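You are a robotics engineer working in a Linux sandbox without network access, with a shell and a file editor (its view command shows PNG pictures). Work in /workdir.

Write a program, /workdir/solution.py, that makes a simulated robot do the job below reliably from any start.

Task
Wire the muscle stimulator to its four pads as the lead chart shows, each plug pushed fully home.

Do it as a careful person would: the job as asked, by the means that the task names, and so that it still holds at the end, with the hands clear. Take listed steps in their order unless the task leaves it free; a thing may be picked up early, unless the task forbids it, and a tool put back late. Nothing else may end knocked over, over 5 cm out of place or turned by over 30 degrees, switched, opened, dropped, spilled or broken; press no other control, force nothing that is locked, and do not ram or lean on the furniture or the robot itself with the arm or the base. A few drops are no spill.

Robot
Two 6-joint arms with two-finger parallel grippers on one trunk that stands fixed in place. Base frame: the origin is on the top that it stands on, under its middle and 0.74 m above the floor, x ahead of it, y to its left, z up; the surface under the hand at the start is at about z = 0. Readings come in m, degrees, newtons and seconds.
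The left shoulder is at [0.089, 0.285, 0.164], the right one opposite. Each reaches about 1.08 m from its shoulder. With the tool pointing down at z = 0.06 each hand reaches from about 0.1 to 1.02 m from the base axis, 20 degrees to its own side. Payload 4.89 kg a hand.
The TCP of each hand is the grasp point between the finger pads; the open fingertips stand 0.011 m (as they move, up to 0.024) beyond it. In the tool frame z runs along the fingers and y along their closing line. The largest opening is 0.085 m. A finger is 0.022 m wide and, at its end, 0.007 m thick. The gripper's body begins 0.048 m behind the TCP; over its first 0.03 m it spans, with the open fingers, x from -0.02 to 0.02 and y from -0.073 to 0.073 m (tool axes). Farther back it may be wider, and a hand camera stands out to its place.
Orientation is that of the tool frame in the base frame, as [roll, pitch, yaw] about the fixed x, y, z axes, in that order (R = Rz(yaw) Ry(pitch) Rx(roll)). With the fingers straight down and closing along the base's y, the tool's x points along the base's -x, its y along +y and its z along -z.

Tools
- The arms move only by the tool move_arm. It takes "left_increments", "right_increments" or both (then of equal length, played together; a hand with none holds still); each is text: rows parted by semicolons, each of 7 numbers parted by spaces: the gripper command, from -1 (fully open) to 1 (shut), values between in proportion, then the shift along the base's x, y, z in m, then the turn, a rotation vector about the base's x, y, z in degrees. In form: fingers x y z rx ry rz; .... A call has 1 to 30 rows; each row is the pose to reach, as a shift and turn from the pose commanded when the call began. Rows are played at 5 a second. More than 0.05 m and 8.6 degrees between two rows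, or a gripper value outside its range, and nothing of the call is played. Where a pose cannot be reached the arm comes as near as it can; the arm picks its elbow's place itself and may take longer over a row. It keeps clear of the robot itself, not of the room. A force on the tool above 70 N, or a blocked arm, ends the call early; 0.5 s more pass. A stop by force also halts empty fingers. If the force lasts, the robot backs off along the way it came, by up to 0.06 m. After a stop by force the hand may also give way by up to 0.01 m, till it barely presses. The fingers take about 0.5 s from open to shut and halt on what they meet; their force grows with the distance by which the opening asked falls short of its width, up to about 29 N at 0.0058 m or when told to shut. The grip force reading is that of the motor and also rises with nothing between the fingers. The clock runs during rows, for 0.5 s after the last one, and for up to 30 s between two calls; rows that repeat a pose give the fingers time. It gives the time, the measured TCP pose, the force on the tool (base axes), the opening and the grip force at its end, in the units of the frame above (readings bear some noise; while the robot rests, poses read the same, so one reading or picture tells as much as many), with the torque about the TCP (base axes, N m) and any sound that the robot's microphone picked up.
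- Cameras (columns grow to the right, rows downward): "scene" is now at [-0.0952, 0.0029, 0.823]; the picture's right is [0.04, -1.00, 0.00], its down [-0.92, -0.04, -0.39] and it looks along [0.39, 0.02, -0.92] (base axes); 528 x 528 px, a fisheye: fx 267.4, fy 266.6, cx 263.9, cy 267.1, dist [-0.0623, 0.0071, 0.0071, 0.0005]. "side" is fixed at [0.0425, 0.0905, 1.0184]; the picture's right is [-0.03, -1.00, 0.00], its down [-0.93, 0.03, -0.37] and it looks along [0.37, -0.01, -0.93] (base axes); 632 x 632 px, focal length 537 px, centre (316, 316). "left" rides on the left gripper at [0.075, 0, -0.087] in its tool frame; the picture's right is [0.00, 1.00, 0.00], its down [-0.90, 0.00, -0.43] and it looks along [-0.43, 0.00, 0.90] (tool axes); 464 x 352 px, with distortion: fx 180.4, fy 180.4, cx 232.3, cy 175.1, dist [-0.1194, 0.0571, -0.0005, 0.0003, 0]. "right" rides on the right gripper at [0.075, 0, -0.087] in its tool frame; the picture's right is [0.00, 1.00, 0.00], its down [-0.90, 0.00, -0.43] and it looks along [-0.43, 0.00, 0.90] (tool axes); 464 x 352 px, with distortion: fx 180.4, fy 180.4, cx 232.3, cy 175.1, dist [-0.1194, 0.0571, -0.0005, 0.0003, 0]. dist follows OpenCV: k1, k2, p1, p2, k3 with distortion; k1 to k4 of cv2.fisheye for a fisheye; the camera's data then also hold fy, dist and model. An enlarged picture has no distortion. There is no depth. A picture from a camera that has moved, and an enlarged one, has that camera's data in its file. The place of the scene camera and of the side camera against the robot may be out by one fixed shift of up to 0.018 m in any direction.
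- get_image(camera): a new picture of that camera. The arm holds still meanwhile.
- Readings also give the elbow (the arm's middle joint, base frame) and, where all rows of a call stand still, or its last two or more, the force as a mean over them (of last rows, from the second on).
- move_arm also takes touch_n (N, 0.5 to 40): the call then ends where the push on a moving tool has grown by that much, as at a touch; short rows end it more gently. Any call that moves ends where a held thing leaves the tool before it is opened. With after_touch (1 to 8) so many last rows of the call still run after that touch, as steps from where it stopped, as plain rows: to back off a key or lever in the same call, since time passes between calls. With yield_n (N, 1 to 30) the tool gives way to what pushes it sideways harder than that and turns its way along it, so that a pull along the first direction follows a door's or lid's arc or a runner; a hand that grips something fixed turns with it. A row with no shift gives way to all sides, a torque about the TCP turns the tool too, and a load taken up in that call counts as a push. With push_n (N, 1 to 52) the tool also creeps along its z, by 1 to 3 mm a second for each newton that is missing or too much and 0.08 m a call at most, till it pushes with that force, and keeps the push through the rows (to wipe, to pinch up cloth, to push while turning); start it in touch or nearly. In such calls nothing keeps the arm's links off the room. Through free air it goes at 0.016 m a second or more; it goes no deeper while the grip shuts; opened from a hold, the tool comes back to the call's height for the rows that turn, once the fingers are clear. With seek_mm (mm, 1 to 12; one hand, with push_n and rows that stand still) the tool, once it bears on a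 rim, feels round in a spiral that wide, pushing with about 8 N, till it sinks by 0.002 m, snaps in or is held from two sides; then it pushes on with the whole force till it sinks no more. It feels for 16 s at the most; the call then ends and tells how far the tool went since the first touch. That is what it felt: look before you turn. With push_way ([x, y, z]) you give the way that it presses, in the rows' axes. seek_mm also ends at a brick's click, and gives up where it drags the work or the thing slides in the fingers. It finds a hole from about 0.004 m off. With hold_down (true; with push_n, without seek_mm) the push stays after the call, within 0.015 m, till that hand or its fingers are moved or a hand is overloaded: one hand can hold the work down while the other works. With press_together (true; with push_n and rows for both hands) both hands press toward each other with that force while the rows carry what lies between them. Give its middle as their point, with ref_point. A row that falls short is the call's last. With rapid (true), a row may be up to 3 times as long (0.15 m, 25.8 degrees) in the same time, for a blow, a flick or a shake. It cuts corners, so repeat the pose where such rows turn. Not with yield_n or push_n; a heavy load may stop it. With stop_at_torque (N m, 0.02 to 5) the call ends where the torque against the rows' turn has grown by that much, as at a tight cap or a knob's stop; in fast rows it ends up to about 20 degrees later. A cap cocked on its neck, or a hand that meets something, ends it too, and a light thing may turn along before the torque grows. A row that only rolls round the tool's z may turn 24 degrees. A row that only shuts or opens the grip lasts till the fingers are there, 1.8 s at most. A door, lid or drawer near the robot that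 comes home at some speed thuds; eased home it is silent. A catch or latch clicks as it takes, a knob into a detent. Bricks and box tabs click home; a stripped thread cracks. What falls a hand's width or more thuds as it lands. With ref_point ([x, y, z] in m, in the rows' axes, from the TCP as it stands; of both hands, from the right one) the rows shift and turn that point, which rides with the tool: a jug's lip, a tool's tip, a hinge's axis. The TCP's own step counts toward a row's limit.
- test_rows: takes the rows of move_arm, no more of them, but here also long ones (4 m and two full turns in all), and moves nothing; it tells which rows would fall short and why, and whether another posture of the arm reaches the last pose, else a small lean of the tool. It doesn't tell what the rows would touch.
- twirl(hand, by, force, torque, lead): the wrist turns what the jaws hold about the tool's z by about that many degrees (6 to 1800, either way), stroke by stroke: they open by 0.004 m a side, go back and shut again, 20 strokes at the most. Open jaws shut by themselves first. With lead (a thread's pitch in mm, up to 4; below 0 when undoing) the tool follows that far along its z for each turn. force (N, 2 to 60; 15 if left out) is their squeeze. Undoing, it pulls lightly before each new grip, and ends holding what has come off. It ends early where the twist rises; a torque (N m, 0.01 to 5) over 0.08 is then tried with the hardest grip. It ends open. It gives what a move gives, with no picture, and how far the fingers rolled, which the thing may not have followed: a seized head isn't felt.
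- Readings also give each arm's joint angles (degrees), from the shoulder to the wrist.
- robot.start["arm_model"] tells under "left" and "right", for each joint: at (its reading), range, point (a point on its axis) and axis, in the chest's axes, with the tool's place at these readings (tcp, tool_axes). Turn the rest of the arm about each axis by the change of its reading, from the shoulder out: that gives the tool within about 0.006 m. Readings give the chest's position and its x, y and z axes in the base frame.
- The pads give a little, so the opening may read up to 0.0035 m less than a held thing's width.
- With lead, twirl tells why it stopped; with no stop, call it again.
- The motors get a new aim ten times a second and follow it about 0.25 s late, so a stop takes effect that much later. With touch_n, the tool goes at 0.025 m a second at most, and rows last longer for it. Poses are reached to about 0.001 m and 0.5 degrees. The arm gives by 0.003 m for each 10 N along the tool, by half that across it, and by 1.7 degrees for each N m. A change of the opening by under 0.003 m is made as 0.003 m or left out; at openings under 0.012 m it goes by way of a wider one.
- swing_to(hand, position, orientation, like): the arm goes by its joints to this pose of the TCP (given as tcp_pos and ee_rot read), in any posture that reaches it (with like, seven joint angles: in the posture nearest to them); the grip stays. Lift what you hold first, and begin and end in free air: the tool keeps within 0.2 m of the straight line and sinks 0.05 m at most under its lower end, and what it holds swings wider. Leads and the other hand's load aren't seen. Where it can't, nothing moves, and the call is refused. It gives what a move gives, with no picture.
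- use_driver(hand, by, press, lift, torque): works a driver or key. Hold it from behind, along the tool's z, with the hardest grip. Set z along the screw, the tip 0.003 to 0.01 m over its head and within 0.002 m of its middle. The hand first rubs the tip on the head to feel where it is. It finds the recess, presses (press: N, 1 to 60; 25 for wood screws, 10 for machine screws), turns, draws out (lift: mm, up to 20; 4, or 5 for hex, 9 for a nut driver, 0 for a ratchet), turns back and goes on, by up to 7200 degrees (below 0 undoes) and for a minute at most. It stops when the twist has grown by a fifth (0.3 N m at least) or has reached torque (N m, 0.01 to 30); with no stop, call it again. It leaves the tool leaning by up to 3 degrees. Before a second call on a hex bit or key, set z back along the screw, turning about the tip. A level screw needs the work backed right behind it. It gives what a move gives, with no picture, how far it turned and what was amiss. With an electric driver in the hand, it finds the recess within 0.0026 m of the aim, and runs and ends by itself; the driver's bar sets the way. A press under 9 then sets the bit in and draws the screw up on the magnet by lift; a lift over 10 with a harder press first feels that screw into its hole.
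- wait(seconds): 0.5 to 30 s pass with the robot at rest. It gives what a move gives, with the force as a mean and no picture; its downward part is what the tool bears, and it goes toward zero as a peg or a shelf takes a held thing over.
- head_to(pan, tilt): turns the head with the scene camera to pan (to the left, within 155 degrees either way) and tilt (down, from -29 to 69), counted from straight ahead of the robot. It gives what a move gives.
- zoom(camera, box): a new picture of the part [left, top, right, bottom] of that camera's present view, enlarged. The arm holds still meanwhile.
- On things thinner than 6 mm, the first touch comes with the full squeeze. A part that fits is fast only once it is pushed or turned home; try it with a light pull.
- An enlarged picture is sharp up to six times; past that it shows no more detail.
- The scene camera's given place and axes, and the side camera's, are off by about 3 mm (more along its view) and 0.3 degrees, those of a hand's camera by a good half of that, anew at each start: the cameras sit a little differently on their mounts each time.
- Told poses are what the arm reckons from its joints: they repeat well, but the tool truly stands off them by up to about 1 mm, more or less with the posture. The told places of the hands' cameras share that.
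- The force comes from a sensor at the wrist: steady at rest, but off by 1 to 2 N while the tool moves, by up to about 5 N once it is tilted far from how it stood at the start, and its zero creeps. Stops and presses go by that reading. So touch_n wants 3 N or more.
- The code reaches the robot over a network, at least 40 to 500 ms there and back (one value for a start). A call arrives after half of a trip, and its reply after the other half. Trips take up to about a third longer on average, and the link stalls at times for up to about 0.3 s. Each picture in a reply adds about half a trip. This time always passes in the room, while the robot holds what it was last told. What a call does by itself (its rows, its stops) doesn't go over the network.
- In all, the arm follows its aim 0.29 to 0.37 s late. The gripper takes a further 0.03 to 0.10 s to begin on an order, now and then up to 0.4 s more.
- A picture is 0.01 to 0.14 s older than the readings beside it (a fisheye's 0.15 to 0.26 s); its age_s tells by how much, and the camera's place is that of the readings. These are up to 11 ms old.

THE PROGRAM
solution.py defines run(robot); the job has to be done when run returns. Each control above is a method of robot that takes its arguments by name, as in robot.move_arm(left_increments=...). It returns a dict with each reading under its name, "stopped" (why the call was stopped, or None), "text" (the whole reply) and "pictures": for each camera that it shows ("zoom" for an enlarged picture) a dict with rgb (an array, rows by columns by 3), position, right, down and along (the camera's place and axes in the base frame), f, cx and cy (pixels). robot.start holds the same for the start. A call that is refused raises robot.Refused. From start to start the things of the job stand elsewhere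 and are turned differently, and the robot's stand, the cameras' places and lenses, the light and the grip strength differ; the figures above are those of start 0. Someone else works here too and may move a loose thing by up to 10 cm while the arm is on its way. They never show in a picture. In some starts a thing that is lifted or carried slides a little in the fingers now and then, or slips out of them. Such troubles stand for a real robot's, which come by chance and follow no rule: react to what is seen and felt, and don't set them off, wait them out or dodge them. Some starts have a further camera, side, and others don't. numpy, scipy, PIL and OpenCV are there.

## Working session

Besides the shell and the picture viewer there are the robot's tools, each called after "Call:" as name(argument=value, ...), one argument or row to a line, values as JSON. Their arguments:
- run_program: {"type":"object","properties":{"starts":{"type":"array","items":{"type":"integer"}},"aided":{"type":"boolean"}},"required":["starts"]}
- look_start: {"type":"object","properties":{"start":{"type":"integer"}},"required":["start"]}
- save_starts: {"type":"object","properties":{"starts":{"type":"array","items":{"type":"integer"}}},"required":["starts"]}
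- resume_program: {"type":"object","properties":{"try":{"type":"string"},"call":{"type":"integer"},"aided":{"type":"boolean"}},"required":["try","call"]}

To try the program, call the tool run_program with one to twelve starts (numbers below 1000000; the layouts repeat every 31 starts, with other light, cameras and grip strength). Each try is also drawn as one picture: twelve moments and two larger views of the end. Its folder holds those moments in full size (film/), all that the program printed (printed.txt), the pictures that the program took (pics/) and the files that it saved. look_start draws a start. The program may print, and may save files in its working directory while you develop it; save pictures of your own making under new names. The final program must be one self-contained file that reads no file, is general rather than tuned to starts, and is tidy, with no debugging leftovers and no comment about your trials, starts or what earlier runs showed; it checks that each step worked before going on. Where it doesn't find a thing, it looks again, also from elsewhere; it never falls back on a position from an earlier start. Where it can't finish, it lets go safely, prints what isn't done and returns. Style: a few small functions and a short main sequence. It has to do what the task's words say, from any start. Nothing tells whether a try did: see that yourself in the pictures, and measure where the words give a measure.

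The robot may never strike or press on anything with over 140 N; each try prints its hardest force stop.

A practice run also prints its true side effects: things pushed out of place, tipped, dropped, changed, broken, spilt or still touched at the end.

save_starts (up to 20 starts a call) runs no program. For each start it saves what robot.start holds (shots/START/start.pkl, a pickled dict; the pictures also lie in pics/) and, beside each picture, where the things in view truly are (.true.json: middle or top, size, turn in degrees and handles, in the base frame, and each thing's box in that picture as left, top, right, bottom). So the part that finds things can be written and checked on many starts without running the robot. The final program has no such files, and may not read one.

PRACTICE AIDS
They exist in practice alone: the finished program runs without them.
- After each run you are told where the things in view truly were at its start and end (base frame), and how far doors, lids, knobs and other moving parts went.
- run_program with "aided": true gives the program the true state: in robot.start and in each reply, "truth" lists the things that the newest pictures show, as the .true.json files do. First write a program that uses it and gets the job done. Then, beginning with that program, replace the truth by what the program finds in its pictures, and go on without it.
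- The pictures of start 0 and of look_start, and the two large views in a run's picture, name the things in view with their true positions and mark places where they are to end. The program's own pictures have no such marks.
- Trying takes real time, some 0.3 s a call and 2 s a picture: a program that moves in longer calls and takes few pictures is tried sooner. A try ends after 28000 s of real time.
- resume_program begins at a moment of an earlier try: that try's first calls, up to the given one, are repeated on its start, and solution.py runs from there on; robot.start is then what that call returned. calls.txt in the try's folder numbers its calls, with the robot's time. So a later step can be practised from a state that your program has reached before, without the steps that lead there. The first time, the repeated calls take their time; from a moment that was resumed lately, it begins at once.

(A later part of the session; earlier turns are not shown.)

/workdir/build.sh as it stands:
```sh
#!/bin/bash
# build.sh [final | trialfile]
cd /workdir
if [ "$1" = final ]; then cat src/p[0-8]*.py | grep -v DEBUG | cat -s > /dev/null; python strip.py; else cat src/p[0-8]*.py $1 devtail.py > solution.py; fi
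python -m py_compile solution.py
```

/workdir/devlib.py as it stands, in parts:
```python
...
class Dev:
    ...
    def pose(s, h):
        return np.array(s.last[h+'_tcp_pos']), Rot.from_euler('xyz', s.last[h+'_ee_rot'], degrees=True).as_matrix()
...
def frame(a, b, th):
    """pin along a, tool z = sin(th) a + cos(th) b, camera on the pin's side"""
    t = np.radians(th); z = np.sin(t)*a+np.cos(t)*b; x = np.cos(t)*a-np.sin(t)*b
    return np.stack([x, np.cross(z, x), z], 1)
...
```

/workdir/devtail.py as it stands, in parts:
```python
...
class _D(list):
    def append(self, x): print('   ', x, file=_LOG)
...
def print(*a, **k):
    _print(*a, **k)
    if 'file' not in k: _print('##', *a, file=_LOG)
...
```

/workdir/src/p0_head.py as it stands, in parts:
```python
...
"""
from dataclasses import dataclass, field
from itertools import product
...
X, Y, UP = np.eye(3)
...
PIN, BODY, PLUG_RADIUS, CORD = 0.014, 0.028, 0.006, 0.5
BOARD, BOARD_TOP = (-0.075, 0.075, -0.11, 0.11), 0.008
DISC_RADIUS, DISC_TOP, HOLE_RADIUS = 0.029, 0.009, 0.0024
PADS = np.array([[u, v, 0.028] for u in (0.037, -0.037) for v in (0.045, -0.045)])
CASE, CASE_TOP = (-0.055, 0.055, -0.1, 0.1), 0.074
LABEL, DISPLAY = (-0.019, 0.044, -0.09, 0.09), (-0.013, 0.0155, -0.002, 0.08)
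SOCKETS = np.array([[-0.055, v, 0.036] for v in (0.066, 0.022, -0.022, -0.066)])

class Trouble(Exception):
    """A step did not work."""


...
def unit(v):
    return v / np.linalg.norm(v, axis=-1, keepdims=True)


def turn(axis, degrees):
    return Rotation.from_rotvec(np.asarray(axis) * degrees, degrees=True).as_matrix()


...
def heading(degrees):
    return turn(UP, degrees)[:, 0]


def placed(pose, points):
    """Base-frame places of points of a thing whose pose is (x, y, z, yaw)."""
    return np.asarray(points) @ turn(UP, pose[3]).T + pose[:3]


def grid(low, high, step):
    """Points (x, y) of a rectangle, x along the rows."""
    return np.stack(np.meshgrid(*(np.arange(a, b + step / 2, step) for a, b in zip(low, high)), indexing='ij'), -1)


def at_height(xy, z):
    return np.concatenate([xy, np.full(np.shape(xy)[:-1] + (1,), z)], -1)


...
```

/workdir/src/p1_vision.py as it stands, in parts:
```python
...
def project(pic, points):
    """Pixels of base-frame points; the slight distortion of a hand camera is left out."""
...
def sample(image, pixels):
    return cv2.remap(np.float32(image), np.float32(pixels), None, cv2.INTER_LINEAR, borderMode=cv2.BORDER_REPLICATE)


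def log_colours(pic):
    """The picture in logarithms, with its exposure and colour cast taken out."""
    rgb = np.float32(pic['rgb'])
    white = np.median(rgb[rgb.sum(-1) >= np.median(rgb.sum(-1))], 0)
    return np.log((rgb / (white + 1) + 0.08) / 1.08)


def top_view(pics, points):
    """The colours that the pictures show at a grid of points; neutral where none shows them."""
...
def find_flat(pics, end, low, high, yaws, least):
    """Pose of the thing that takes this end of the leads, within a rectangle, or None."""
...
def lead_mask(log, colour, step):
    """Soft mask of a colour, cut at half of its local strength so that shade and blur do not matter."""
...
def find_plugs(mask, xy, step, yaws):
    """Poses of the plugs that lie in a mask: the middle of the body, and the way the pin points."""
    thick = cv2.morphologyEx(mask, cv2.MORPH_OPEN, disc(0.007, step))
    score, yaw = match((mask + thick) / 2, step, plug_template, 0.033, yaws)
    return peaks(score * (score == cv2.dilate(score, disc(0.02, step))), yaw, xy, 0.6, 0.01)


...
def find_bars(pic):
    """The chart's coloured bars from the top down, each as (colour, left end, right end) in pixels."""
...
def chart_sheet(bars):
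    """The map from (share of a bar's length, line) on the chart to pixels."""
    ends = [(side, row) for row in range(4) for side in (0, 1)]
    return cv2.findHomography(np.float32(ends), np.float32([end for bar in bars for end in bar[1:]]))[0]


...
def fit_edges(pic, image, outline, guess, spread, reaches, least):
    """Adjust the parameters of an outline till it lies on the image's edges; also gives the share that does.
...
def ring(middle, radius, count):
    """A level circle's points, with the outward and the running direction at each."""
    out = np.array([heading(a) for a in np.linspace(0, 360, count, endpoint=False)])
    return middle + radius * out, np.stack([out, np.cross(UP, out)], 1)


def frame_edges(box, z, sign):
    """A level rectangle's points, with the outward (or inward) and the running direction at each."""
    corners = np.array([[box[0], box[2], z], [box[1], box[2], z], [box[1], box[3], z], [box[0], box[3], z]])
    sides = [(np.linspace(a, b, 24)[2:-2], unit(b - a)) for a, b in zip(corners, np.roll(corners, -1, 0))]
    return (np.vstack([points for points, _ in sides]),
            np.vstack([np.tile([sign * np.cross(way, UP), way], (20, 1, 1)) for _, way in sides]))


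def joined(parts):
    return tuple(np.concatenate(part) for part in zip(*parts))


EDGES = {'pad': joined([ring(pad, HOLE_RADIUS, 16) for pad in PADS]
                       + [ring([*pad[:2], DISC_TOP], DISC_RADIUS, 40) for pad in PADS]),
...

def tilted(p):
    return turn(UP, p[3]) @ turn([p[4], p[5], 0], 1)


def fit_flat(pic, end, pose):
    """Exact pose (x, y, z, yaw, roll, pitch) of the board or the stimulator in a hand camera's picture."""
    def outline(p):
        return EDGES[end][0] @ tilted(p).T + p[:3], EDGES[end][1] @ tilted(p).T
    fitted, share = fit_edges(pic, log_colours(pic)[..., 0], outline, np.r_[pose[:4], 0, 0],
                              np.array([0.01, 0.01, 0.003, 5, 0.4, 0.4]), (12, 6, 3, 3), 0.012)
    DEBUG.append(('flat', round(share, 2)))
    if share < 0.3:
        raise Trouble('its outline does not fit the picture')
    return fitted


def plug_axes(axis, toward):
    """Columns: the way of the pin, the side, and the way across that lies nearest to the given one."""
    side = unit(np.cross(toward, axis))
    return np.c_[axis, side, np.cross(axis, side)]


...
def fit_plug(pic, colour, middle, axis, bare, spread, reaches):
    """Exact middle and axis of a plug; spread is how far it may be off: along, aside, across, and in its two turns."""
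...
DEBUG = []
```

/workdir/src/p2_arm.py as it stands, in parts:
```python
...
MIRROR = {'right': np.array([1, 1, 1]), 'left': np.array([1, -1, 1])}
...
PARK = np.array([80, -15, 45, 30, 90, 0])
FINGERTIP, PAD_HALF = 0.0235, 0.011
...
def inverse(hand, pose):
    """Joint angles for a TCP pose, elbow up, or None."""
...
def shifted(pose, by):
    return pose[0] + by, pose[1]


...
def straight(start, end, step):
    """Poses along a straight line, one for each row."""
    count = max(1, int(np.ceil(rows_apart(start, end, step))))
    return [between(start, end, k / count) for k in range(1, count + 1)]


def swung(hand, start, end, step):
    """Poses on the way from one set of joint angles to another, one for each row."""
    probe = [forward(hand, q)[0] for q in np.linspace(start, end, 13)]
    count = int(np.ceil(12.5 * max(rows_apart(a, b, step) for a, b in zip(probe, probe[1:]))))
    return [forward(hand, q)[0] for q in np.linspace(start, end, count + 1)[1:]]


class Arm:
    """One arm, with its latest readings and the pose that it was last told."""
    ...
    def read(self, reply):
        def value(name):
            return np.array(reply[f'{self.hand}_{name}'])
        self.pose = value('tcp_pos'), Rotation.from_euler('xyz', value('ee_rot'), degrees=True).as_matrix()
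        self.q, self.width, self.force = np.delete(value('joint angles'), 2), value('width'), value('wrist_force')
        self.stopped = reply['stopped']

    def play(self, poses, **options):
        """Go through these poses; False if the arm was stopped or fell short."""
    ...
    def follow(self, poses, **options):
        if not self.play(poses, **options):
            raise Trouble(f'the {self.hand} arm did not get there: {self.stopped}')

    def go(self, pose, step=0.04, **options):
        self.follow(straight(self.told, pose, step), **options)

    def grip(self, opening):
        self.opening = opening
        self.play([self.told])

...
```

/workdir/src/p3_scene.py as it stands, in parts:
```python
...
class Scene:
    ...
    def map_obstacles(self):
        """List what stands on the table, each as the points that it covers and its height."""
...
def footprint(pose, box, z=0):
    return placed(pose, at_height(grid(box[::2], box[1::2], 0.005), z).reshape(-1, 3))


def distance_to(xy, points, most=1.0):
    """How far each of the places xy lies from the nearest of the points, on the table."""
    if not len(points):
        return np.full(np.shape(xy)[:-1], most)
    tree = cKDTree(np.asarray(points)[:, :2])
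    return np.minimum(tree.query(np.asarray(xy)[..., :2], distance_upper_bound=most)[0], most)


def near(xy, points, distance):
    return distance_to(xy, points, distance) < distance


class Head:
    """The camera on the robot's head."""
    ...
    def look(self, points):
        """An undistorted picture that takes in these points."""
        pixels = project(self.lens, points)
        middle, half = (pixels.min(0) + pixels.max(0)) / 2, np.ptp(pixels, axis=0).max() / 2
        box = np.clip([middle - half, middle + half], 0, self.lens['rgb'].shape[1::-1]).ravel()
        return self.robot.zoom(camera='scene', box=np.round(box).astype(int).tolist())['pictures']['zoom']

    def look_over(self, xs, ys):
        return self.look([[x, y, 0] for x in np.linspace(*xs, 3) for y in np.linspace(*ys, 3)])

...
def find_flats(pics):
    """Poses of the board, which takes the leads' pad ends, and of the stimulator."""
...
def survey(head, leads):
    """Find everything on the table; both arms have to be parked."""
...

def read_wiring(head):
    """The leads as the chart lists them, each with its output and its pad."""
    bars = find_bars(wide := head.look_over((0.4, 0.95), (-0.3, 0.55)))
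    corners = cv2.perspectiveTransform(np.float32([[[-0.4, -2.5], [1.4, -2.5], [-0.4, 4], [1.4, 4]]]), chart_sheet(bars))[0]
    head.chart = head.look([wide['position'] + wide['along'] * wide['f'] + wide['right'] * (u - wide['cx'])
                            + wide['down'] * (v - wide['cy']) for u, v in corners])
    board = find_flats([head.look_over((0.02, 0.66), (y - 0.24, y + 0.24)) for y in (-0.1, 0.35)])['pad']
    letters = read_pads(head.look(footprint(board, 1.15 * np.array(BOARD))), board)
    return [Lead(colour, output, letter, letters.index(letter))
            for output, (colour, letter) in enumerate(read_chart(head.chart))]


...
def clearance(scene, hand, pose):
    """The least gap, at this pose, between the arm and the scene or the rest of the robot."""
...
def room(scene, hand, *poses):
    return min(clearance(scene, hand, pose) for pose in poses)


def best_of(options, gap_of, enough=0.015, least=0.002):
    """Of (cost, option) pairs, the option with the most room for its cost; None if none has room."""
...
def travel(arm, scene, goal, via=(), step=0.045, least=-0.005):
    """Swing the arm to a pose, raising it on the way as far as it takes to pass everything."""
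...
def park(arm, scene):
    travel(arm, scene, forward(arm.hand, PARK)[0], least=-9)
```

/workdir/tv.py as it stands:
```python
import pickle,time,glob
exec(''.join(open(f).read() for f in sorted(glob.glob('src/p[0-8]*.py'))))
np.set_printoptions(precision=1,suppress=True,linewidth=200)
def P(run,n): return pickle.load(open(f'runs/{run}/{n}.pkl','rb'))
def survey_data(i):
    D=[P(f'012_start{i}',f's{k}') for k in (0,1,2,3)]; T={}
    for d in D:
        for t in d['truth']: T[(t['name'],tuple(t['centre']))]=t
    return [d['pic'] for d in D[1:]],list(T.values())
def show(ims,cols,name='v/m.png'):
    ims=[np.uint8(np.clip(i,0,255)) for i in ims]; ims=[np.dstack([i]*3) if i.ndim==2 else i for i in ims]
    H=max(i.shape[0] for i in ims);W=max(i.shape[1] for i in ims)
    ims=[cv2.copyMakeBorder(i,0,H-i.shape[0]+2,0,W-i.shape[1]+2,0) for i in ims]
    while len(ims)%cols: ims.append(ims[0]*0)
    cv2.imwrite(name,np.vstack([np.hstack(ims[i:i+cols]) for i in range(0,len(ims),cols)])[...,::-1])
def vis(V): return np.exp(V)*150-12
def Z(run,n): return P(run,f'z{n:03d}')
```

View /workdir/v/m.png

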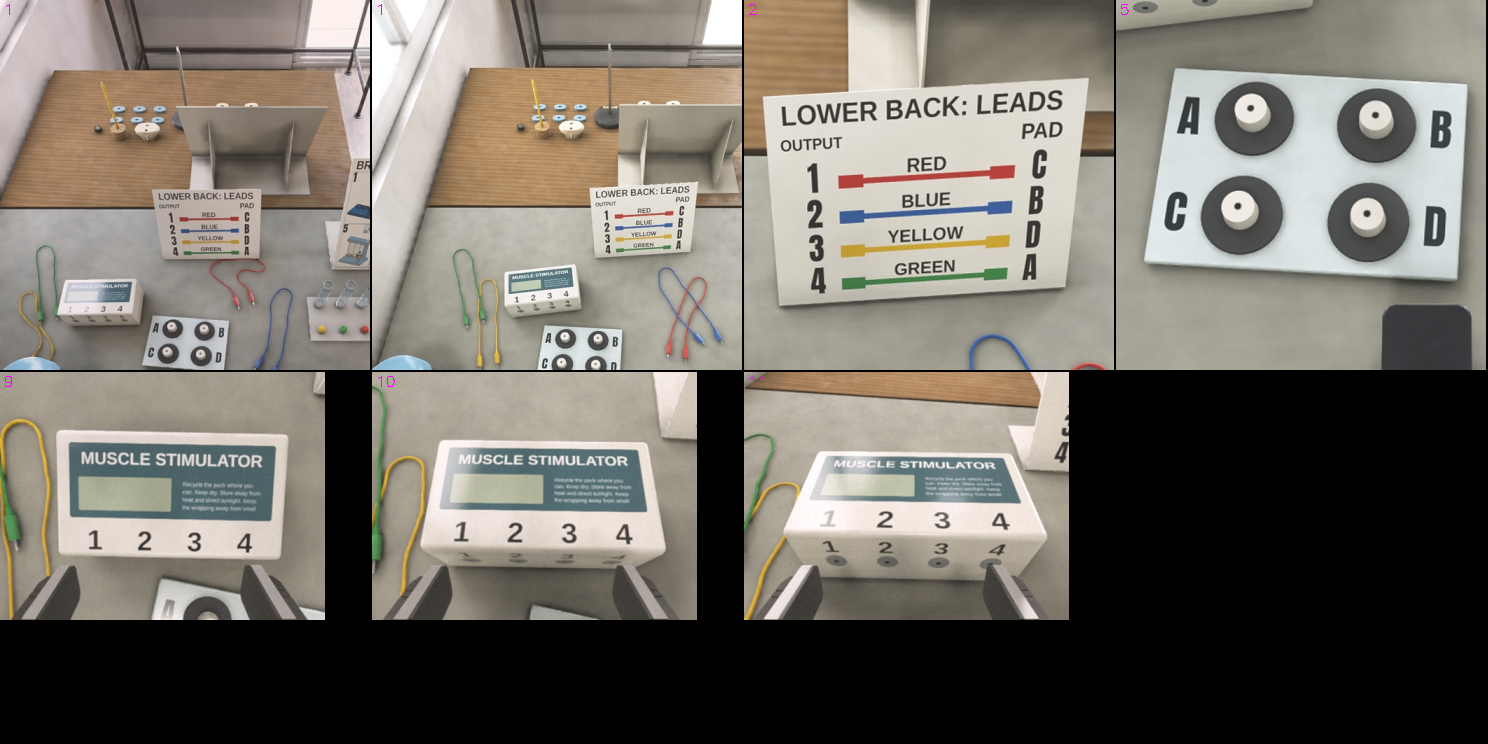

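```bash
cd /workdir; cat > cal.py <<'E'
from tv import *
np.set_printoptions(precision=4,suppress=True,linewidth=200)
for n in (9,):
    print([(t['name'],t['centre'],t['size'],t['yaw']) for t in Z('015_start0',n)['truth'] if 'stim' in t['name'] or 'board' in t['name']])
D=[Z('015_start0',n) for n in (9,10,11)]+[P('003_start0',n) for n in ('a2','a3')]
def measure(pic,image,points,uphill,reach,least):
    image=cv2.GaussianBlur(np.float32(image),(0,0),0.8)
    pixels = project(pic, points)
    along = project(pic, points + 1e-4 * uphill[:, 1]) - pixels
    normal = unit(along[:, ::-1] * [1, -1])
    normal *= np.sign(((project(pic, points + 1e-4 * uphill[:, 0]) - pixels) * normal).sum(1))[:, None]
    offsets = np.arange(-reach - 1, reach + 1.1, 0.25)
    profile = sample(image, pixels[:, None] + offsets[:, None] * normal[:, None])
    slope, offsets = (profile[:, 8:] - profile[:, :-8]) / 2, offsets[4:-4]
    steep = slope.max(1, keepdims=True)
    weight = np.maximum(slope - 0.6 * steep, 0) * (abs(offsets - offsets[slope.argmax(1), None]) < 3) + 1e-12
    edge = (weight * offsets).sum(1) / weight.sum(1)
    shown = ((pixels > 3) & (pixels < np.array(image.shape[::-1]) - 4)).all(1)
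    return pixels+edge[:,None]*normal,normal,shown & (steep[:, 0] > least) & (abs(edge) < reach - 0.5)
def bundle(D,model,m0,names,pose0,ms,groups):
    ng=max(groups)+1
    def parts(p,k):
        m=p[:len(m0)]; pose=p[len(m0):len(m0)+4]; mount=p[len(m0)+4:len(m0)+4+6*ng].reshape(-1,6)[groups[k]]; fk=p[len(m0)+4+6*ng:].reshape(-1,3)[k]
        pic=dict(D[k]['pic']); A=np.c_[pic['right'],pic['down'],pic['along']]
        pic['position']=pic['position']+A@mount[:3]+fk; A=A@turn(mount[3:],1); pic['right'],pic['down'],pic['along']=A.T
        pts,up=model(m); R=turn(UP,pose[3]); return pic,pts@R.T+pose[:3],up@R.T
    p0=np.r_[m0,pose0,np.zeros(6*ng+3*len(D))]; sp=np.r_[ms,0.01,0.01,0.0003,3,np.tile([0.0015]*3+[0.15]*3,ng),[0.0003]*3*len(D)]; p=p0.copy()
    for reach in (14,8,4,3,3):
        M=[]
        for k in range(len(D)):
            pic,pts,up=parts(p,k); px,nr,ok=measure(pic,np.exp(log_colours(pic)[...,0]),pts,up,reach,0.01)
            ok&=((pic['position']-pts)*np.cross(up[:,0],up[:,1])).sum(1)**2>0.25**2*((pic['position']-pts)**2).sum(1); M.append((px,nr,ok))
        def res(q): return np.concatenate([(((project(*parts(q,k)[:2])-M[k][0])*M[k][1]).sum(1)/max(reach/8,0.3))[M[k][2]] for k in range(len(D))]+[(q-p0)/sp])
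        r=least_squares(res,p,loss='cauchy',x_scale=sp); p=r.x
    print(dict(zip(names,(p[:len(m0)]*1e3).round(2).tolist()))); print('pose',p[len(m0):len(m0)+4],'mount',p[len(m0)+4:len(m0)+4+6*ng],'fk',p[len(m0)+4+6*ng:],'med',np.median(abs(r.fun)),[m[2].sum() for m in M])
    ims=[]
    for k in range(len(D)):
        pic,pts,up=parts(p,k); im=pic['rgb'].copy()
        for q in project(pic,pts): cv2.circle(im,tuple(np.round(q).astype(int).tolist()),0,(255,0,255),-1)
        ims.append(im)
    return ims
def vring(c,r,n):
    pts,up=ring(np.zeros(3),r,n); R=turn(Y,90); return pts@R.T+c,up@R.T
def case(m):
    l0,l1,l2,l3,d0,d1,d2,d3,top,face,pitch,sz,rr=m
    return joined([frame_edges((l0,l1,l2,l3),top,1),frame_edges((d0,d1,d2,d3),top,-1)]+[vring([face,pitch*k,sz],rr,24) for k in (-1.5,-.5,.5,1.5)])
if __name__=='__main__':
    ims=bundle(D,case,np.r_[LABEL,DISPLAY,CASE_TOP,-0.055,0.044,0.036,0.008],'l0 l1 l2 l3 d0 d1 d2 d3 top face pitch sz rr'.split(),[0.37,0.195,0,8],[0.003]*9+[0.0001,0.001,0.001,0.002],[0,0,0,0,0])
    D2=[P('003_start0','a5'),P('004_start0','b5'),P('004_start0','b7'),Z('015_start0',5)]
    def board(m):
        u,v,top,hr,dt,dr=m
        return joined([ring([a*u,b*v,top],hr,16) for a in (1,-1) for b in (1,-1)]+[ring([a*u,b*v,dt],dr,60) for a in (1,-1) for b in (1,-1)])
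    ims+=bundle(D2[:3],board,np.r_[0.037,0.045,0.028,HOLE_RADIUS,DISC_TOP,DISC_RADIUS],'u v top hr dt dr'.split(),[0.1955,0.0855,0,-3],[0.0005,0.0005,0.001,0.001,0.002,0.002],[0,0,0])
    show(ims,4)
E
python cal.py; grep -h -A12 '"pad board"' shots/7/pics/*scene*.true.json | tr -d ' \n' | cut -c1-300
```

```text
[('muscle stimulator', [0.37, 0.195, 0.037], [0.2, 0.11, 0.074], -82.0), ('pad board', [0.195, 0.085, 0.014], [0.22, 0.15, 0.028], -93.0)]
{'l0': -20.18, 'l1': 42.95, 'l2': -87.42, 'l3': 87.3, 'd0': -13.86, 'd1': 14.8, 'd2': -0.21, 'd3': 79.55, 'top': 74.33, 'face': -55.0, 'pitch': 43.76, 'sz': 36.55, 'rr': 8.97}
pose [0.3709 0.1945 0.     7.685 ] mount [ 0.0024 -0.     -0.0007  0.0222 -0.2243  0.212 ] fk [-0.      0.0001 -0.      0.0002 -0.0001  0.0003 -0.0002 -0.     -0.0002  0.0001  0.0001  0.0001 -0.     -0.     -0.0002] med 0.2091530920664597 [np.int64(160), np.int64(160), np.int64(251), np.int64(209), np.int64(48)]
{'u': 36.12, 'v': 44.15, 'top': 28.08, 'hr': 2.25, 'dt': 9.71, 'dr': 28.49}
pose [ 0.1934  0.0822  0.     -3.1493] mount [ 0.0002  0.0001  0.001   1.0298 -0.0532 -0.0701] fk [ 0.     -0.0001  0.0001 -0.0016  0.      0.0001  0.      0.0016 -0.0002] med 0.6810287441450581 [np.int64(288), np.int64(62), np.int64(51)]
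{"time_s":0.0,"things":[{"name":"redlead","centre":[0.465,0.011,0.002],"corners":[[0.48,-0.074,0.002],[0.513,-0.026,0.002],[0.476,0.094,0.002],[0.379,0.02,0.006]],"top_z":0.006,"box":[292,331,339,363]},{"name":"redplug","centre":[0.356,0.012,0.006],"size":[0.012,0.012,0.052],"yaw":-73.0,"tilt":90,"f
```

```bash
cd /workdir; cat > cal2.py <<'E'
from cal import *
def board(m):
    u,v,top,hr,dt,dr=m
    return joined([ring([a*u,b*v,top],hr,16) for a in (1,-1) for b in (1,-1)]+[ring([a*u,b*v,dt],dr,60) for a in (1,-1) for b in (1,-1)]+[(lambda r:(r[0],r[1]*[[-1],[1]]))(ring([a*u,b*v,top],0.012,24)) for a in (1,-1) for b in (1,-1)])
ims=[]
for D2 in ([P('003_start0','a5'),P('004_start0','b5')],[P('003_start0','a5')]):
    ims+=bundle(D2,board,np.r_[0.037,0.045,0.028,HOLE_RADIUS,0.01,DISC_RADIUS],'u v top hr dt dr'.split(),[0.195,0.085,0,-3],[0.002,0.002,0.0001,0.001,0.002,0.002],[0,0,0])
show([cv2.resize(i,None,fx=1.5,fy=1.5) for i in ims[:2]],2)
E
python cal2.py
```

```text
[('muscle stimulator', [0.37, 0.195, 0.037], [0.2, 0.11, 0.074], -82.0), ('pad board', [0.195, 0.085, 0.014], [0.22, 0.15, 0.028], -93.0)]
{'u': 38.05, 'v': 46.38, 'top': 28.0, 'hr': 2.37, 'dt': 9.41, 'dr': 29.77}
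pose [ 0.1974  0.0872 -0.     -3.352 ] mount [ 0.0035  0.0009 -0.0028  0.2815 -0.0786  0.136 ] fk [ 0.     -0.      0.0034 -0.     -0.     -0.    ] med 0.47047945406368824 [np.int64(378), np.int64(77)]
{'u': 38.11, 'v': 46.48, 'top': 28.0, 'hr': 2.34, 'dt': 8.4, 'dr': 30.02}
pose [ 0.1943  0.0838 -0.     -3.1808] mount [ 0.      0.0002 -0.0073  0.4328 -0.0565 -0.0247] fk [0. 0. 0.] med 0.5183124468082956 [np.int64(379)]
```

View /workdir/v/m.png

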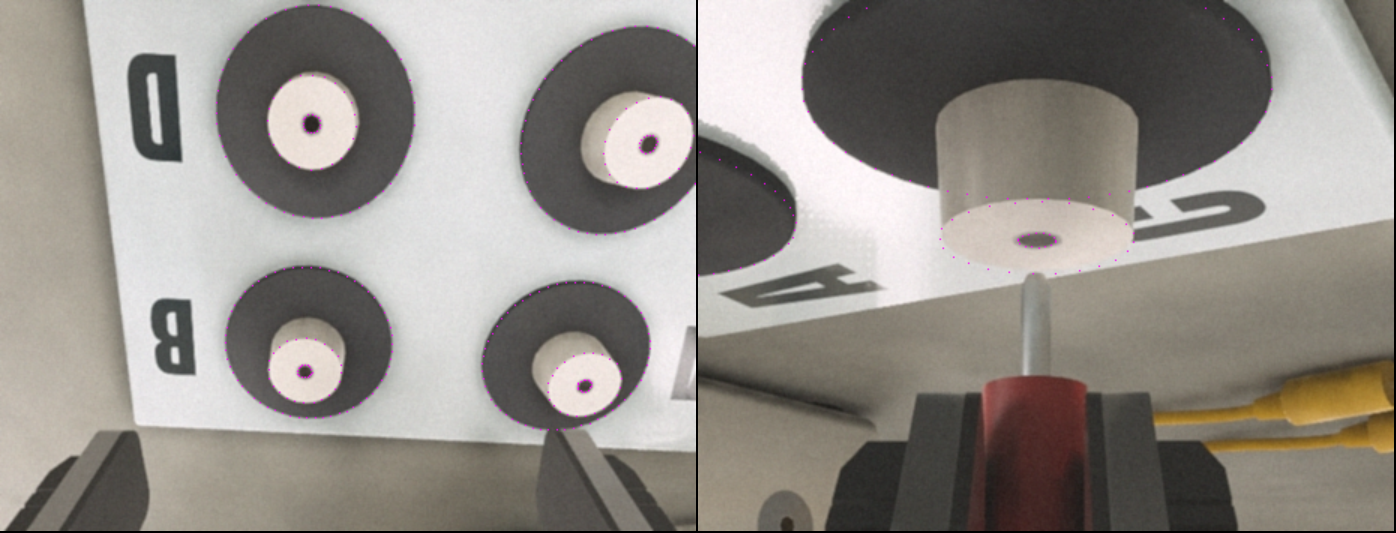

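```bash
cd /workdir; sed -i 's/pts,up=model(m); R=turn(UP,pose\[3\])/R=turn(UP,pose[3]); pts,up=model(m,(D[k]["pic"]["position"]-np.array(pose0[:3]))@turn(UP,pose0[3]))/; s/def case(m):/def case(m,eye):/' cal.py; cat > cal2.py <<'E'
from cal import *
def board(m,eye):
    u,v,top,hr,dt,dr,db=m; out=[]
    for a in (1,-1):
        for b in (1,-1):
            out.append(ring([a*u,b*v,top],hr,16)); p,up=ring([a*u,b*v,dt],dr,60); p0=ring([a*.037,b*.045,dt],.029,60)[0]
            p[((eye-p0)*up[:,0]).sum(1)>0,2]=db; out.append((p,up))
    return joined(out)
ims=[]
for D2 in ([P('003_start0','a5'),P('004_start0','b5')],[P('003_start0','a5'),P('004_start0','b5'),P('004_start0','b7')]):
    ims+=bundle(D2,board,np.r_[0.037,0.045,0.028,HOLE_RADIUS,0.011,DISC_RADIUS,0.008],'u v top hr dt dr db'.split(),[0.195,0.085,0,-3],[0.002,0.00005,0.00005,0.001,0.002,0.002,0.001],[0,0,0])
E
python cal2.py
```

```text
[('muscle stimulator', [0.37, 0.195, 0.037], [0.2, 0.11, 0.074], -82.0), ('pad board', [0.195, 0.085, 0.014], [0.22, 0.15, 0.028], -93.0)]
{'u': 36.95, 'v': 45.0, 'top': 28.0, 'hr': 2.28, 'dt': 10.13, 'dr': 28.79, 'db': 7.47}
pose [ 0.1954  0.0852  0.     -3.387 ] mount [ 0.0025 -0.0007 -0.0015  0.1331 -0.1004  0.1776] fk [ 0.      0.      0.0001 -0.     -0.     -0.0001] med 0.2665767808372318 [np.int64(287), np.int64(75)]
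{'u': 36.95, 'v': 44.99, 'top': 28.0, 'hr': 2.28, 'dt': 10.14, 'dr': 28.78, 'db': 7.44}
pose [ 0.1953  0.0854  0.     -3.368 ] mount [ 0.0027 -0.0009 -0.0016  0.1175 -0.09    0.1611] fk [ 0.      0.      0.0001  0.      0.0001  0.     -0.0001 -0.0001 -0.0001] med 0.3026370044160318 [np.int64(287), np.int64(75), np.int64(69)]
```

```bash
cd /workdir; python - <<'E'
s=open('src/p0_head.py').read()
s=s.replace('DISC_RADIUS, DISC_TOP, HOLE_RADIUS = 0.029, 0.009, 0.0024','DISC_RADIUS, DISC_TOP, HOLE_RADIUS = 0.0289, 0.01, 0.0023')
s=s.replace('(-0.019, 0.044, -0.09, 0.09), (-0.013, 0.0155, -0.002, 0.08)','(-0.02, 0.0435, -0.0878, 0.0878), (-0.0136, 0.0152, -0.0002, 0.08)')
open('src/p0_head.py','w').write(s)
s=open('src/p1_vision.py').read()
old=s[s.index("EDGES = {'pad'"):s.index('def tilted')]
new='''def flat_edges(end, eye):
    """The sharp edges of the board or the stimulator seen from a point, all in its own frame."""
    if end == 'output':
        return joined([frame_edges(LABEL, CASE_TOP, 1), frame_edges(DISPLAY, CASE_TOP, -1)])
    points, steps = joined([ring([*pad[:2], DISC_TOP], DISC_RADIUS, 40) for pad in PADS])
    points[((eye - points) * steps[:, 0]).sum(1) > 0, 2] = BOARD_TOP
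    return joined([(points, steps)] + [ring(pad, HOLE_RADIUS, 16) for pad in PADS])


'''
s=s.replace(old,new)
old=s[s.index("def fit_flat"):s.index('def plug_axes')]
new='''def fit_flat(pic, end, pose):
    """Exact pose (x, y, z, yaw, roll, pitch) of the board or the stimulator in a picture."""
    points, steps = flat_edges(end, (pic['position'] - pose[:3]) @ turn(UP, pose[3]))
    fitted, share = fit_edges(pic, np.exp(log_colours(pic)[..., 0]), lambda p: (placed(p, points), steps @ tilted(p).T),
                              np.r_[pose[:4], 0, 0], np.array([0.01, 0.01, 0.003, 5, 0.3, 0.3]), (12, 6, 3, 3), 0.01)
    DEBUG.append(('flat', round(share, 2), fitted))
    if share < 0.3:
        raise Trouble(f'the {THINGS[end]} is not where it should be')
    return fitted


'''
s=s.replace(old,new)
s=s.replace('''def tilted(p):
    return turn(UP, p[3]) @ turn([p[4], p[5], 0], 1)


''','')
open('src/p1_vision.py','w').write(s)
s=open('src/p0_head.py').read()
s=s.replace('''def placed(pose, points):
    """Base-frame places of points of a thing whose pose is (x, y, z, yaw)."""
    return np.asarray(points) @ turn(UP, pose[3]).T + pose[:3]
''','''def tilted(pose):
    return turn(UP, pose[3]) @ turn([*pose[4:], 0, 0, 0][:3], 1)


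def placed(pose, points):
    """Base-frame places of points of a thing whose pose is (x, y, z, yaw), or that with roll and pitch."""
    return np.asarray(points) @ tilted(pose).T + pose[:3]
''')
s=s.replace('''

class Trouble''','''THINGS = {'pad': 'pad board', 'output': 'stimulator'}


class Trouble''')
open('src/p0_head.py','w').write(s)
s=open('src/p3_scene.py').read()
old=s[s.index("def read_wiring"):s.index('    board = find_flats([')]
new='''def look_at_chart(head):
    """An enlarged picture of the lead chart."""
    for y in (0.15, -0.1, 0.4, -0.35):
        wide = head.look_over((0.45, 0.9), (y - 0.28, y + 0.28))
        with suppress(Trouble):
            corners = np.float32([[[-0.4, -2.5], [1.4, -2.5], [-0.4, 4], [1.4, 4]]])
            pixels = cv2.perspectiveTransform(corners, chart_sheet(find_bars(wide)))[0] - [wide['cx'], wide['cy']]
            return head.look(wide['position'] + wide['along'] * wide['f'] + pixels @ [wide['right'], wide['down']])
    raise Trouble('the lead chart is not in view')


def read_wiring(head):
    """The leads as the chart lists them, each with its output and its pad."""
    head.chart = look_at_chart(head)
'''
s=s.replace(old,new)
open('src/p3_scene.py','w').write(s)
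s=open('src/p0_head.py').read()
s=s.replace('from dataclasses','from contextlib import suppress\nfrom dataclasses')
open('src/p0_head.py','w').write(s)
E
cat > src/p4_plugs.py <<'E'
# ---------------------------------------------------------------- taking hold

GAPE = 0.026
LEANS = {'pad': (50, 43, 57, 36), 'output': (12, 5, 20)}


def tool_axes(way, across, lean):
    """Tool axes with the fingers leaning from 'across' toward 'way', and the camera on that side."""
    way, side, across = plug_axes(way, across).T
    z = np.sin(np.radians(lean)) * way + np.cos(np.radians(lean)) * across
    return np.c_[np.cross(side, z), side, z]


def grasp_pose(spot, lean, behind, height):
    """TCP pose with the pads' lowest corner at this height, this far behind a spot on the table."""
    R = tool_axes(heading(spot[3]), -UP, lean)
    corner = at_height(spot[:2], height) - behind * heading(spot[3])
    return corner - R @ [-PAD_HALF * np.sign(lean), 0, FINGERTIP], R


def plug_grasp(plug, lean):
    """TCP pose that takes a lying plug by the rear part of its body."""
    rise, slope = PLUG_RADIUS - 0.0004, np.radians(lean)
    ahead = min(rise / np.tan(slope), 2 * PAD_HALF * np.cos(slope))
    return grasp_pose(plug, lean, 0.006 + (ahead - rise * np.tan(slope)) / 2, 0.0004)


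def backed(pose, distance):
    return shifted(pose, -distance * pose[1][:, 2])


def grasp_room(scene, hand, colour, grasp, opening, own):
    """The least gap round the hand as it comes down on a lead, whose own half width is given."""
    gaps = [room(scene, hand, *(backed(grasp, distance) for distance in (0, 0.05, 0.1)))]
    for other, marks in scene.marks.items():
        x, y, z = ((at_height(marks, 0.003) - grasp[0]) @ grasp[1]).T
        apart = np.max([abs(x) - PAD_HALF, abs(y) - opening / 2 - 0.007, z - FINGERTIP], 0)
        gaps.append(0.004 + 3 * apart[(abs(y) > own) | (other != colour)].min(initial=1))
    return min(gaps)


def choose_lean(scene, lead, plug, end):
    """How far the fingers should lean to take this plug for this end, or None if they cannot take it."""
    return best_of([(k * 0.002, lean) for k, lean in enumerate(LEANS[end])],
                   lambda lean: grasp_room(scene, 'right', lead.colour, plug_grasp(plug, lean), GAPE, 0.011))


def choose_plug(scene, lead, end):
    """(plug, lean) for this end, such that a loose second plug can be taken after it; or None."""
    plugs, hole = scene.plugs[lead.colour], scene.hole(lead, 'pad')[0]
    if not lead.seated and (len(plugs) < 2 or any(np.linalg.norm(plug[:2] - hole[:2]) > 0.47 for plug in plugs)):
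        return None
    options = []
    for plug, second in zip(plugs, plugs[::-1]):
        lean = choose_lean(scene, lead, plug, end)
        if lean and (lead.seated or choose_lean(scene, lead, second, 'output')):
            options.append((-distance_to(second, scene.clutter, 0.1) / 100, (plug, lean)))
    return best_of(options, lambda option: grasp_room(scene, 'right', lead.colour, plug_grasp(*option), GAPE, 0.011))


def sight(arm, colour, spot, z, finder):
    """Of the poses that the finder picks out in the hand camera's view, the one most like this spot."""
    step = 0.001
    xy = grid(spot[:2] - 0.06, spot[:2] + 0.06, step)
    pic = arm.look(at_height(spot[:2], z), 2.2)
    found = finder(lead_mask(top_view([pic], at_height(xy, z)), colour, step), xy, step)
    found = [other for other in found if heading(other[3]) @ heading(spot[3]) > 0.8 and near(other, [spot], 0.03)]
    if not found:
        raise Trouble(f'the {colour} lead is not where it was')
    return pic, min(found, key=lambda other: np.linalg.norm(other[:2] - spot[:2]) - 0.05 * heading(other[3]) @ heading(spot[3]))


def in_tool(arm, plug):
    return (plug[0] - arm.pose[0]) @ arm.pose[1], plug[1] @ arm.pose[1]


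def in_base(pose, hold):
    return pose[0] + pose[1] @ hold[0], pose[1] @ hold[1]


def pick_plug(arm, scene, colour, plug, lean):
    """Pick a plug off the table; gives its middle and axis in the tool frame."""
    arm.opening = GAPE
    travel(arm, scene, backed(plug_grasp(plug, lean), 0.09))
    pic, plug = sight(arm, colour, plug, PLUG_RADIUS, lambda *view: find_plugs(*view, plug[3] + np.arange(-30, 31, 3)))
    grasp = plug_grasp(plug, lean)
    if clearance(scene, arm.hand, grasp) < -0.012:
        raise Trouble(f'there is no room to take the {colour} plug')
    arm.go(shifted(backed(grasp, 0.015), 0.01 * UP), 0.03)
    arm.play(straight(arm.told, grasp, 0.005), touch_n=8)
    if np.linalg.norm(arm.pose[0] - grasp[0]) > 0.002:
        raise Trouble(f'something lies in the way of the {colour} plug')
    lying = at_height(plug[:2], PLUG_RADIUS), heading(plug[3])
    lying = fit_plug(arm.look(lying[0], 4.5), colour, *lying, BODY - 0.001, (0.003, 0.003, 0.002, 5, 0.3), (20, 10, 4, 3))
    middle, axis = in_tool(arm, lying)
    DEBUG.append(('hold', middle, axis))
    arm.grip(0)
    if not 0.009 < arm.width < 0.0135:
        raise Trouble(f'the fingers did not close on the {colour} plug')
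    return middle * [1, 0, 1], unit(axis * [1, 0, 1])


def check_hold(arm, colour, hold):
    """How the plug sits in the fingers now."""
    if not 0.009 < arm.width < 0.0135:
        raise Trouble(f'the {colour} plug has left the fingers')
    plug = in_base(arm.pose, hold)
    pic = arm.look(plug[0] + 0.003 * plug[1], 4.5)
    return in_tool(arm, fit_plug(pic, colour, *plug, 0.006, (0.003, 0.002, 0.0003, 0.3, 0.5), (24, 10, 4, 3)))


# ---------------------------------------------------------------- plugging in

def entry_pose(hold, hole, way, across, depth):
    """TCP pose that puts the held pin's tip this deep into a hole, with the fingers leaning to 'across'."""
    R = plug_axes(way, across) @ plug_axes(hold[1], UP).T
    return hole + (depth - PIN - BODY / 2) * way - R @ hold[0], R


def viewpoints(hold, end, hole, way, across):
    """Poses from which the hand camera takes in the whole thing, and from which it aims."""
    pose = entry_pose(hold, hole, way, across, 0)
    if end == 'pad':
        return shifted(pose, 0.13 * UP - 0.06 * across), shifted(pose, 0.04 * UP)
    return shifted(pose, 0.05 * way + 0.13 * UP), shifted(pose, 0.025 * way + 0.065 * UP)


def choose_across(arm, scene, lead, end, hold):
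    """The way that the fingers lean to at the hole."""
    hole, way = scene.hole(lead, end)
    if end == 'pad':
        options = [(abs(a - 90) / 30000, heading(a)) for a in range(-90, 270, 15)]
    else:
        options = [(abs(a) / 4000, turn(way, a) @ -UP) for a in range(-20, 51, 5)]

    def gap(across):
        poses = [entry_pose(hold, hole, way, across, depth) for depth in (-0.01, PIN - 0.004)]
        poses += viewpoints(hold, end, hole, way, across)
        stretch = max(reach_used(arm.hand, pose) for pose in poses + [shifted(poses[1], 0.02 * way)])
        return min(room(scene, arm.hand, *poses), 0.015) - max(stretch - 0.97, 0) / 4
    across = best_of(options, gap, least=-0.002)
    if across is None:
        raise Trouble(f'there is no room to put the {lead.colour} plug in')
    return across


def reach_used(hand, pose):
    q = inverse(hand, pose)
    return 9 if q is None else np.cos(np.radians(q[2] / 2))


def carry(arm, scene, lead, end, hold):
    """Bring the held plug over its hole and find the thing again there; gives the way the fingers lean to."""
    across, via = choose_across(arm, scene, lead, end, hold), []
    for _ in range(3):
        goal = viewpoints(hold, end, *scene.hole(lead, end), across)[0]
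        if lead.seated and not via and np.linalg.norm(goal[0] - arm.told[0]) > 0.25:
            anchor = scene.hole(lead, *lead.seated)[0]
            tops = [(at_height(anchor[:2], z), goal[1]) for z in (0.38, 0.34, 0.3, 0.26, 0.22)]
            via = [top for top in tops if clearance(scene, arm.hand, top) > 0][:1]
        travel(arm, scene, goal, via, 0.035)
        via, before = [], scene.poses[end]
        pic = arm.look(placed(before, [0, 0, 0.04]), 1.25)
        pose = find_flat([pic], end, before[:2] - 0.12, before[:2] + 0.12, before[3] + np.arange(-30, 31, 3), 0.3)
        if pose is None:
            raise Trouble(f'the {THINGS[end]} is not where it was')
        scene.poses[end] = pose
        scene.map_obstacles()
        if np.linalg.norm(pose[:2] - before[:2]) < 0.03 and abs(pose[3] - before[3]) < 10:
            scene.poses[end] = fit_flat(pic, end, pose)
            return across
        across = choose_across(arm, scene, lead, end, hold)
    raise Trouble(f'the {THINGS[end]} does not keep still')


def depth_of(arm, hold, hole, way):
    middle, axis = in_base(arm.pose, hold)
    return (middle + (BODY / 2 + PIN) * axis - hole) @ way


def find_hole(arm, scene, lead, end, hold, across):
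    """Aim by the hand camera and try the pin lightly, round that aim, till it enters; gives the hold."""
    for miss in ((0, 0), (0, 1.3), (0, -1.3), (1.3, 0), (-1.3, 0), (0, 2.6), (0, -2.6), (1.3, 1.7), (-1.3, -1.7),
                 (-1.3, 1.7), (1.3, -1.7)):
        hole, way = scene.hole(lead, end)
        arm.go(viewpoints(hold, end, hole, way, across)[1], 0.03)
        middle = hole if end == 'pad' else placed(scene.poses[end], [0.01, 0, CASE_TOP])
        scene.poses[end] = fit_flat(arm.look(middle, 2 if end == 'pad' else 1.5), end, scene.poses[end])
        hold = check_hold(arm, lead.colour, hold)
        hole, way = scene.hole(lead, end)
        aim = hole + plug_axes(way, across)[:, 1:] @ miss / 1000
        before, over = (shifted(entry_pose(hold, aim, way, across, -0.012), z * UP) for z in (0, 0.06 * (end != 'pad')))
        arm.follow(straight(arm.told, over, 0.03) + straight(over, before, 0.03))
        arm.go(entry_pose(hold, aim, way, across, -0.003))
        arm.play(straight(arm.told, entry_pose(hold, aim, way, across, 0.006), 0.002), touch_n=7)
        DEBUG.append(('peck', lead.colour, end, miss, round(depth_of(arm, hold, hole, way) * 1e3, 1), hold))
        if depth_of(arm, hold, hole, way) > 0.003:
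            return hold
        arm.follow(straight(arm.told, before, 0.01) + straight(before, over, 0.03))
    raise Trouble(f'the {lead.colour} plug does not enter its hole')


def push_home(arm, scene, lead, end, hold):
    hole, way = scene.hole(lead, end)
    left = PIN - depth_of(arm, hold, hole, way)
    arm.play([shifted(arm.pose, (left + 0.005) * way)])
    DEBUG.append(('pushed', round(depth_of(arm, hold, hole, way) * 1e3, 1)))
    arm.play([arm.pose])


def let_go(arm):
    arm.grip(GAPE)
    arm.play(straight(arm.told, backed(arm.told, 0.04), 0.02)
             + straight(backed(arm.told, 0.04), shifted(backed(arm.told, 0.04), 0.06 * UP), 0.03))


def wire_end(arm, scene, lead, end, plug, lean):
    hold = pick_plug(arm, scene, lead.colour, plug, lean)
    arm.go(shifted(arm.told, 0.08 * UP), 0.02)
    hold = check_hold(arm, lead.colour, hold)
    across = carry(arm, scene, lead, end, hold)
    hold = find_hole(arm, scene, lead, end, hold, across)
    push_home(arm, scene, lead, end, hold)
    DEBUG.append(arm.look(in_base(arm.pose, hold)[0], 4.5)['f'])
    let_go(arm)
    lead.seated.add(end)


E
cat > t4.py <<'E'
def trial(robot):
    arms = {hand: Arm(robot, hand) for hand in MIRROR}
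    for arm in arms.values():
        arm.opening = 0.028
        arm.follow(swung(arm.hand, arm.q, PARK, 0.045))
    head = Head(robot); head.aim(0)
    leads = read_wiring(head); print([(l.colour, l.output, l.letter, l.pad) for l in leads])
    arm = arms['right']
    for lead in leads[:2]:
        for end in ('pad', 'output'):
            scene = survey(head, leads); choice = choose_plug(scene, lead, end); print(lead.colour, end, choice)
            if choice is None: break
            wire_end(arm, scene, lead, end, *choice)
            park(arm, scene)
    scene = survey(head, leads)
    head.look(footprint(scene.poses['pad'], 1.15 * np.array(BOARD))); head.look(footprint(scene.poses['output'], (-0.12, 0.06, -0.11, 0.11), 0.05))
E
./build.sh t4.py
```

```text
(no output)
```

Call:
run_program(
  starts=[11],
  aided=true,
)

```text
start 11: the program crashed; ended at 107 s after 98 calls; force stops 0; side effects: stim red lead a is still touched; picture: runs/016_start11/film.png
truly, at the start (base frame, m): red lead middle [0.328, -0.045, 0.002]; red plug middle [0.185, -0.004, 0.006], turned -97.0 degrees; red plug middle [0.179, -0.05, 0.006], turned -97.0 degrees; blue lead middle [0.486, -0.162, 0.002]; blue plug middle [0.35, -0.1, 0.006], turned -106.0 degrees; blue plug middle [0.338, -0.144, 0.006], turned -106.0 degrees; yellow lead middle [0.453, 0.624, 0.002]; yellow plug middle [0.329, 0.707, 0.006], turned -115.0 degrees; yellow plug middle [0.309, 0.665, 0.006], turned -115.0 degrees; green lead middle [0.34, 0.429, 0.002]; green plug middle [0.2, 0.481, 0.006], turned -102.0 degrees; green plug middle [0.191, 0.437, 0.006], turned -102.0 degrees; lead chart middle [0.575, 0.189, 0.089], turned -85.0 degrees; muscle stimulator middle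 [0.336, 0.394, 0.038], turned -89.0 degrees; clear tube middle [0.345, -0.225, 0.064], turned 180.0 degrees; pad board middle [0.261, 0.154, 0.014], turned -94.0 degrees
truly, at the end (base frame, m): red lead middle [0.301, 0.122, 0.043]; red plug middle [0.182, 0.011, 0.086], turned 97.0 degrees; red plug middle [0.226, 0.201, 0.04], turned 51.0 degrees; blue lead middle [0.486, -0.162, 0.002]; blue plug middle [0.35, -0.1, 0.006], turned -106.0 degrees; blue plug middle [0.338, -0.144, 0.006], turned -106.0 degrees; yellow lead middle [0.453, 0.624, 0.002]; yellow plug middle [0.329, 0.707, 0.006], turned -115.0 degrees; yellow plug middle [0.309, 0.665, 0.006], turned -115.0 degrees; green lead middle [0.34, 0.429, 0.002]; green plug middle [0.2, 0.481, 0.006], turned -102.0 degrees; green plug middle [0.191, 0.437, 0.006], turned -102.0 degrees; pad board middle [0.261, 0.154, 0.014], turned -94.0 degrees; yellow ball middle [0.265, -0.225, 0.017], turned 180.0 degrees; clear tube middle [0.345, -0.225, 0.064], turned 180.0 degrees; green ball middle [0.265, -0.285, 0.017], turned 180.0 degrees
[('red', 0, 'C', 2), ('blue', 1, 'B', 1), ('yellow', 2, 'D', 3), ('green', 3, 'A', 0)]
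red pad (array([  0.183,  -0.053,   0.   , 170.   ]), 43)
red output (array([  0.186,   0.007,   0.   , 190.   ]), 12)
Traceback (most recent call last):
  File "solution.py", line 1087, in run
    _run(_Spy(robot))
    ~~~~^^^^^^^^^^^^^
  File "solution.py", line 1049, in trial
    wire_end(arm, scene, lead, end, *choice)
    ~~~~~~~~^^^^^^^^^^^^^^^^^^^^^^^^^^^^^^^^
  File "solution.py", line 1029, in wire_end
    across = carry(arm, scene, lead, end, hold)
  File "solution.py", line 962, in carry
    across, via = choose_across(arm, scene, lead, end, hold), []
                  ~~~~~~~~~~~~~^^^^^^^^^^^^^^^^^^^^^^^^^^^^^
  File "solution.py", line 951, in choose_across
    raise Trouble(f'there is no room to put the {lead.colour} plug in')
<run_path>.Trouble: there is no room to put the red plug in
```

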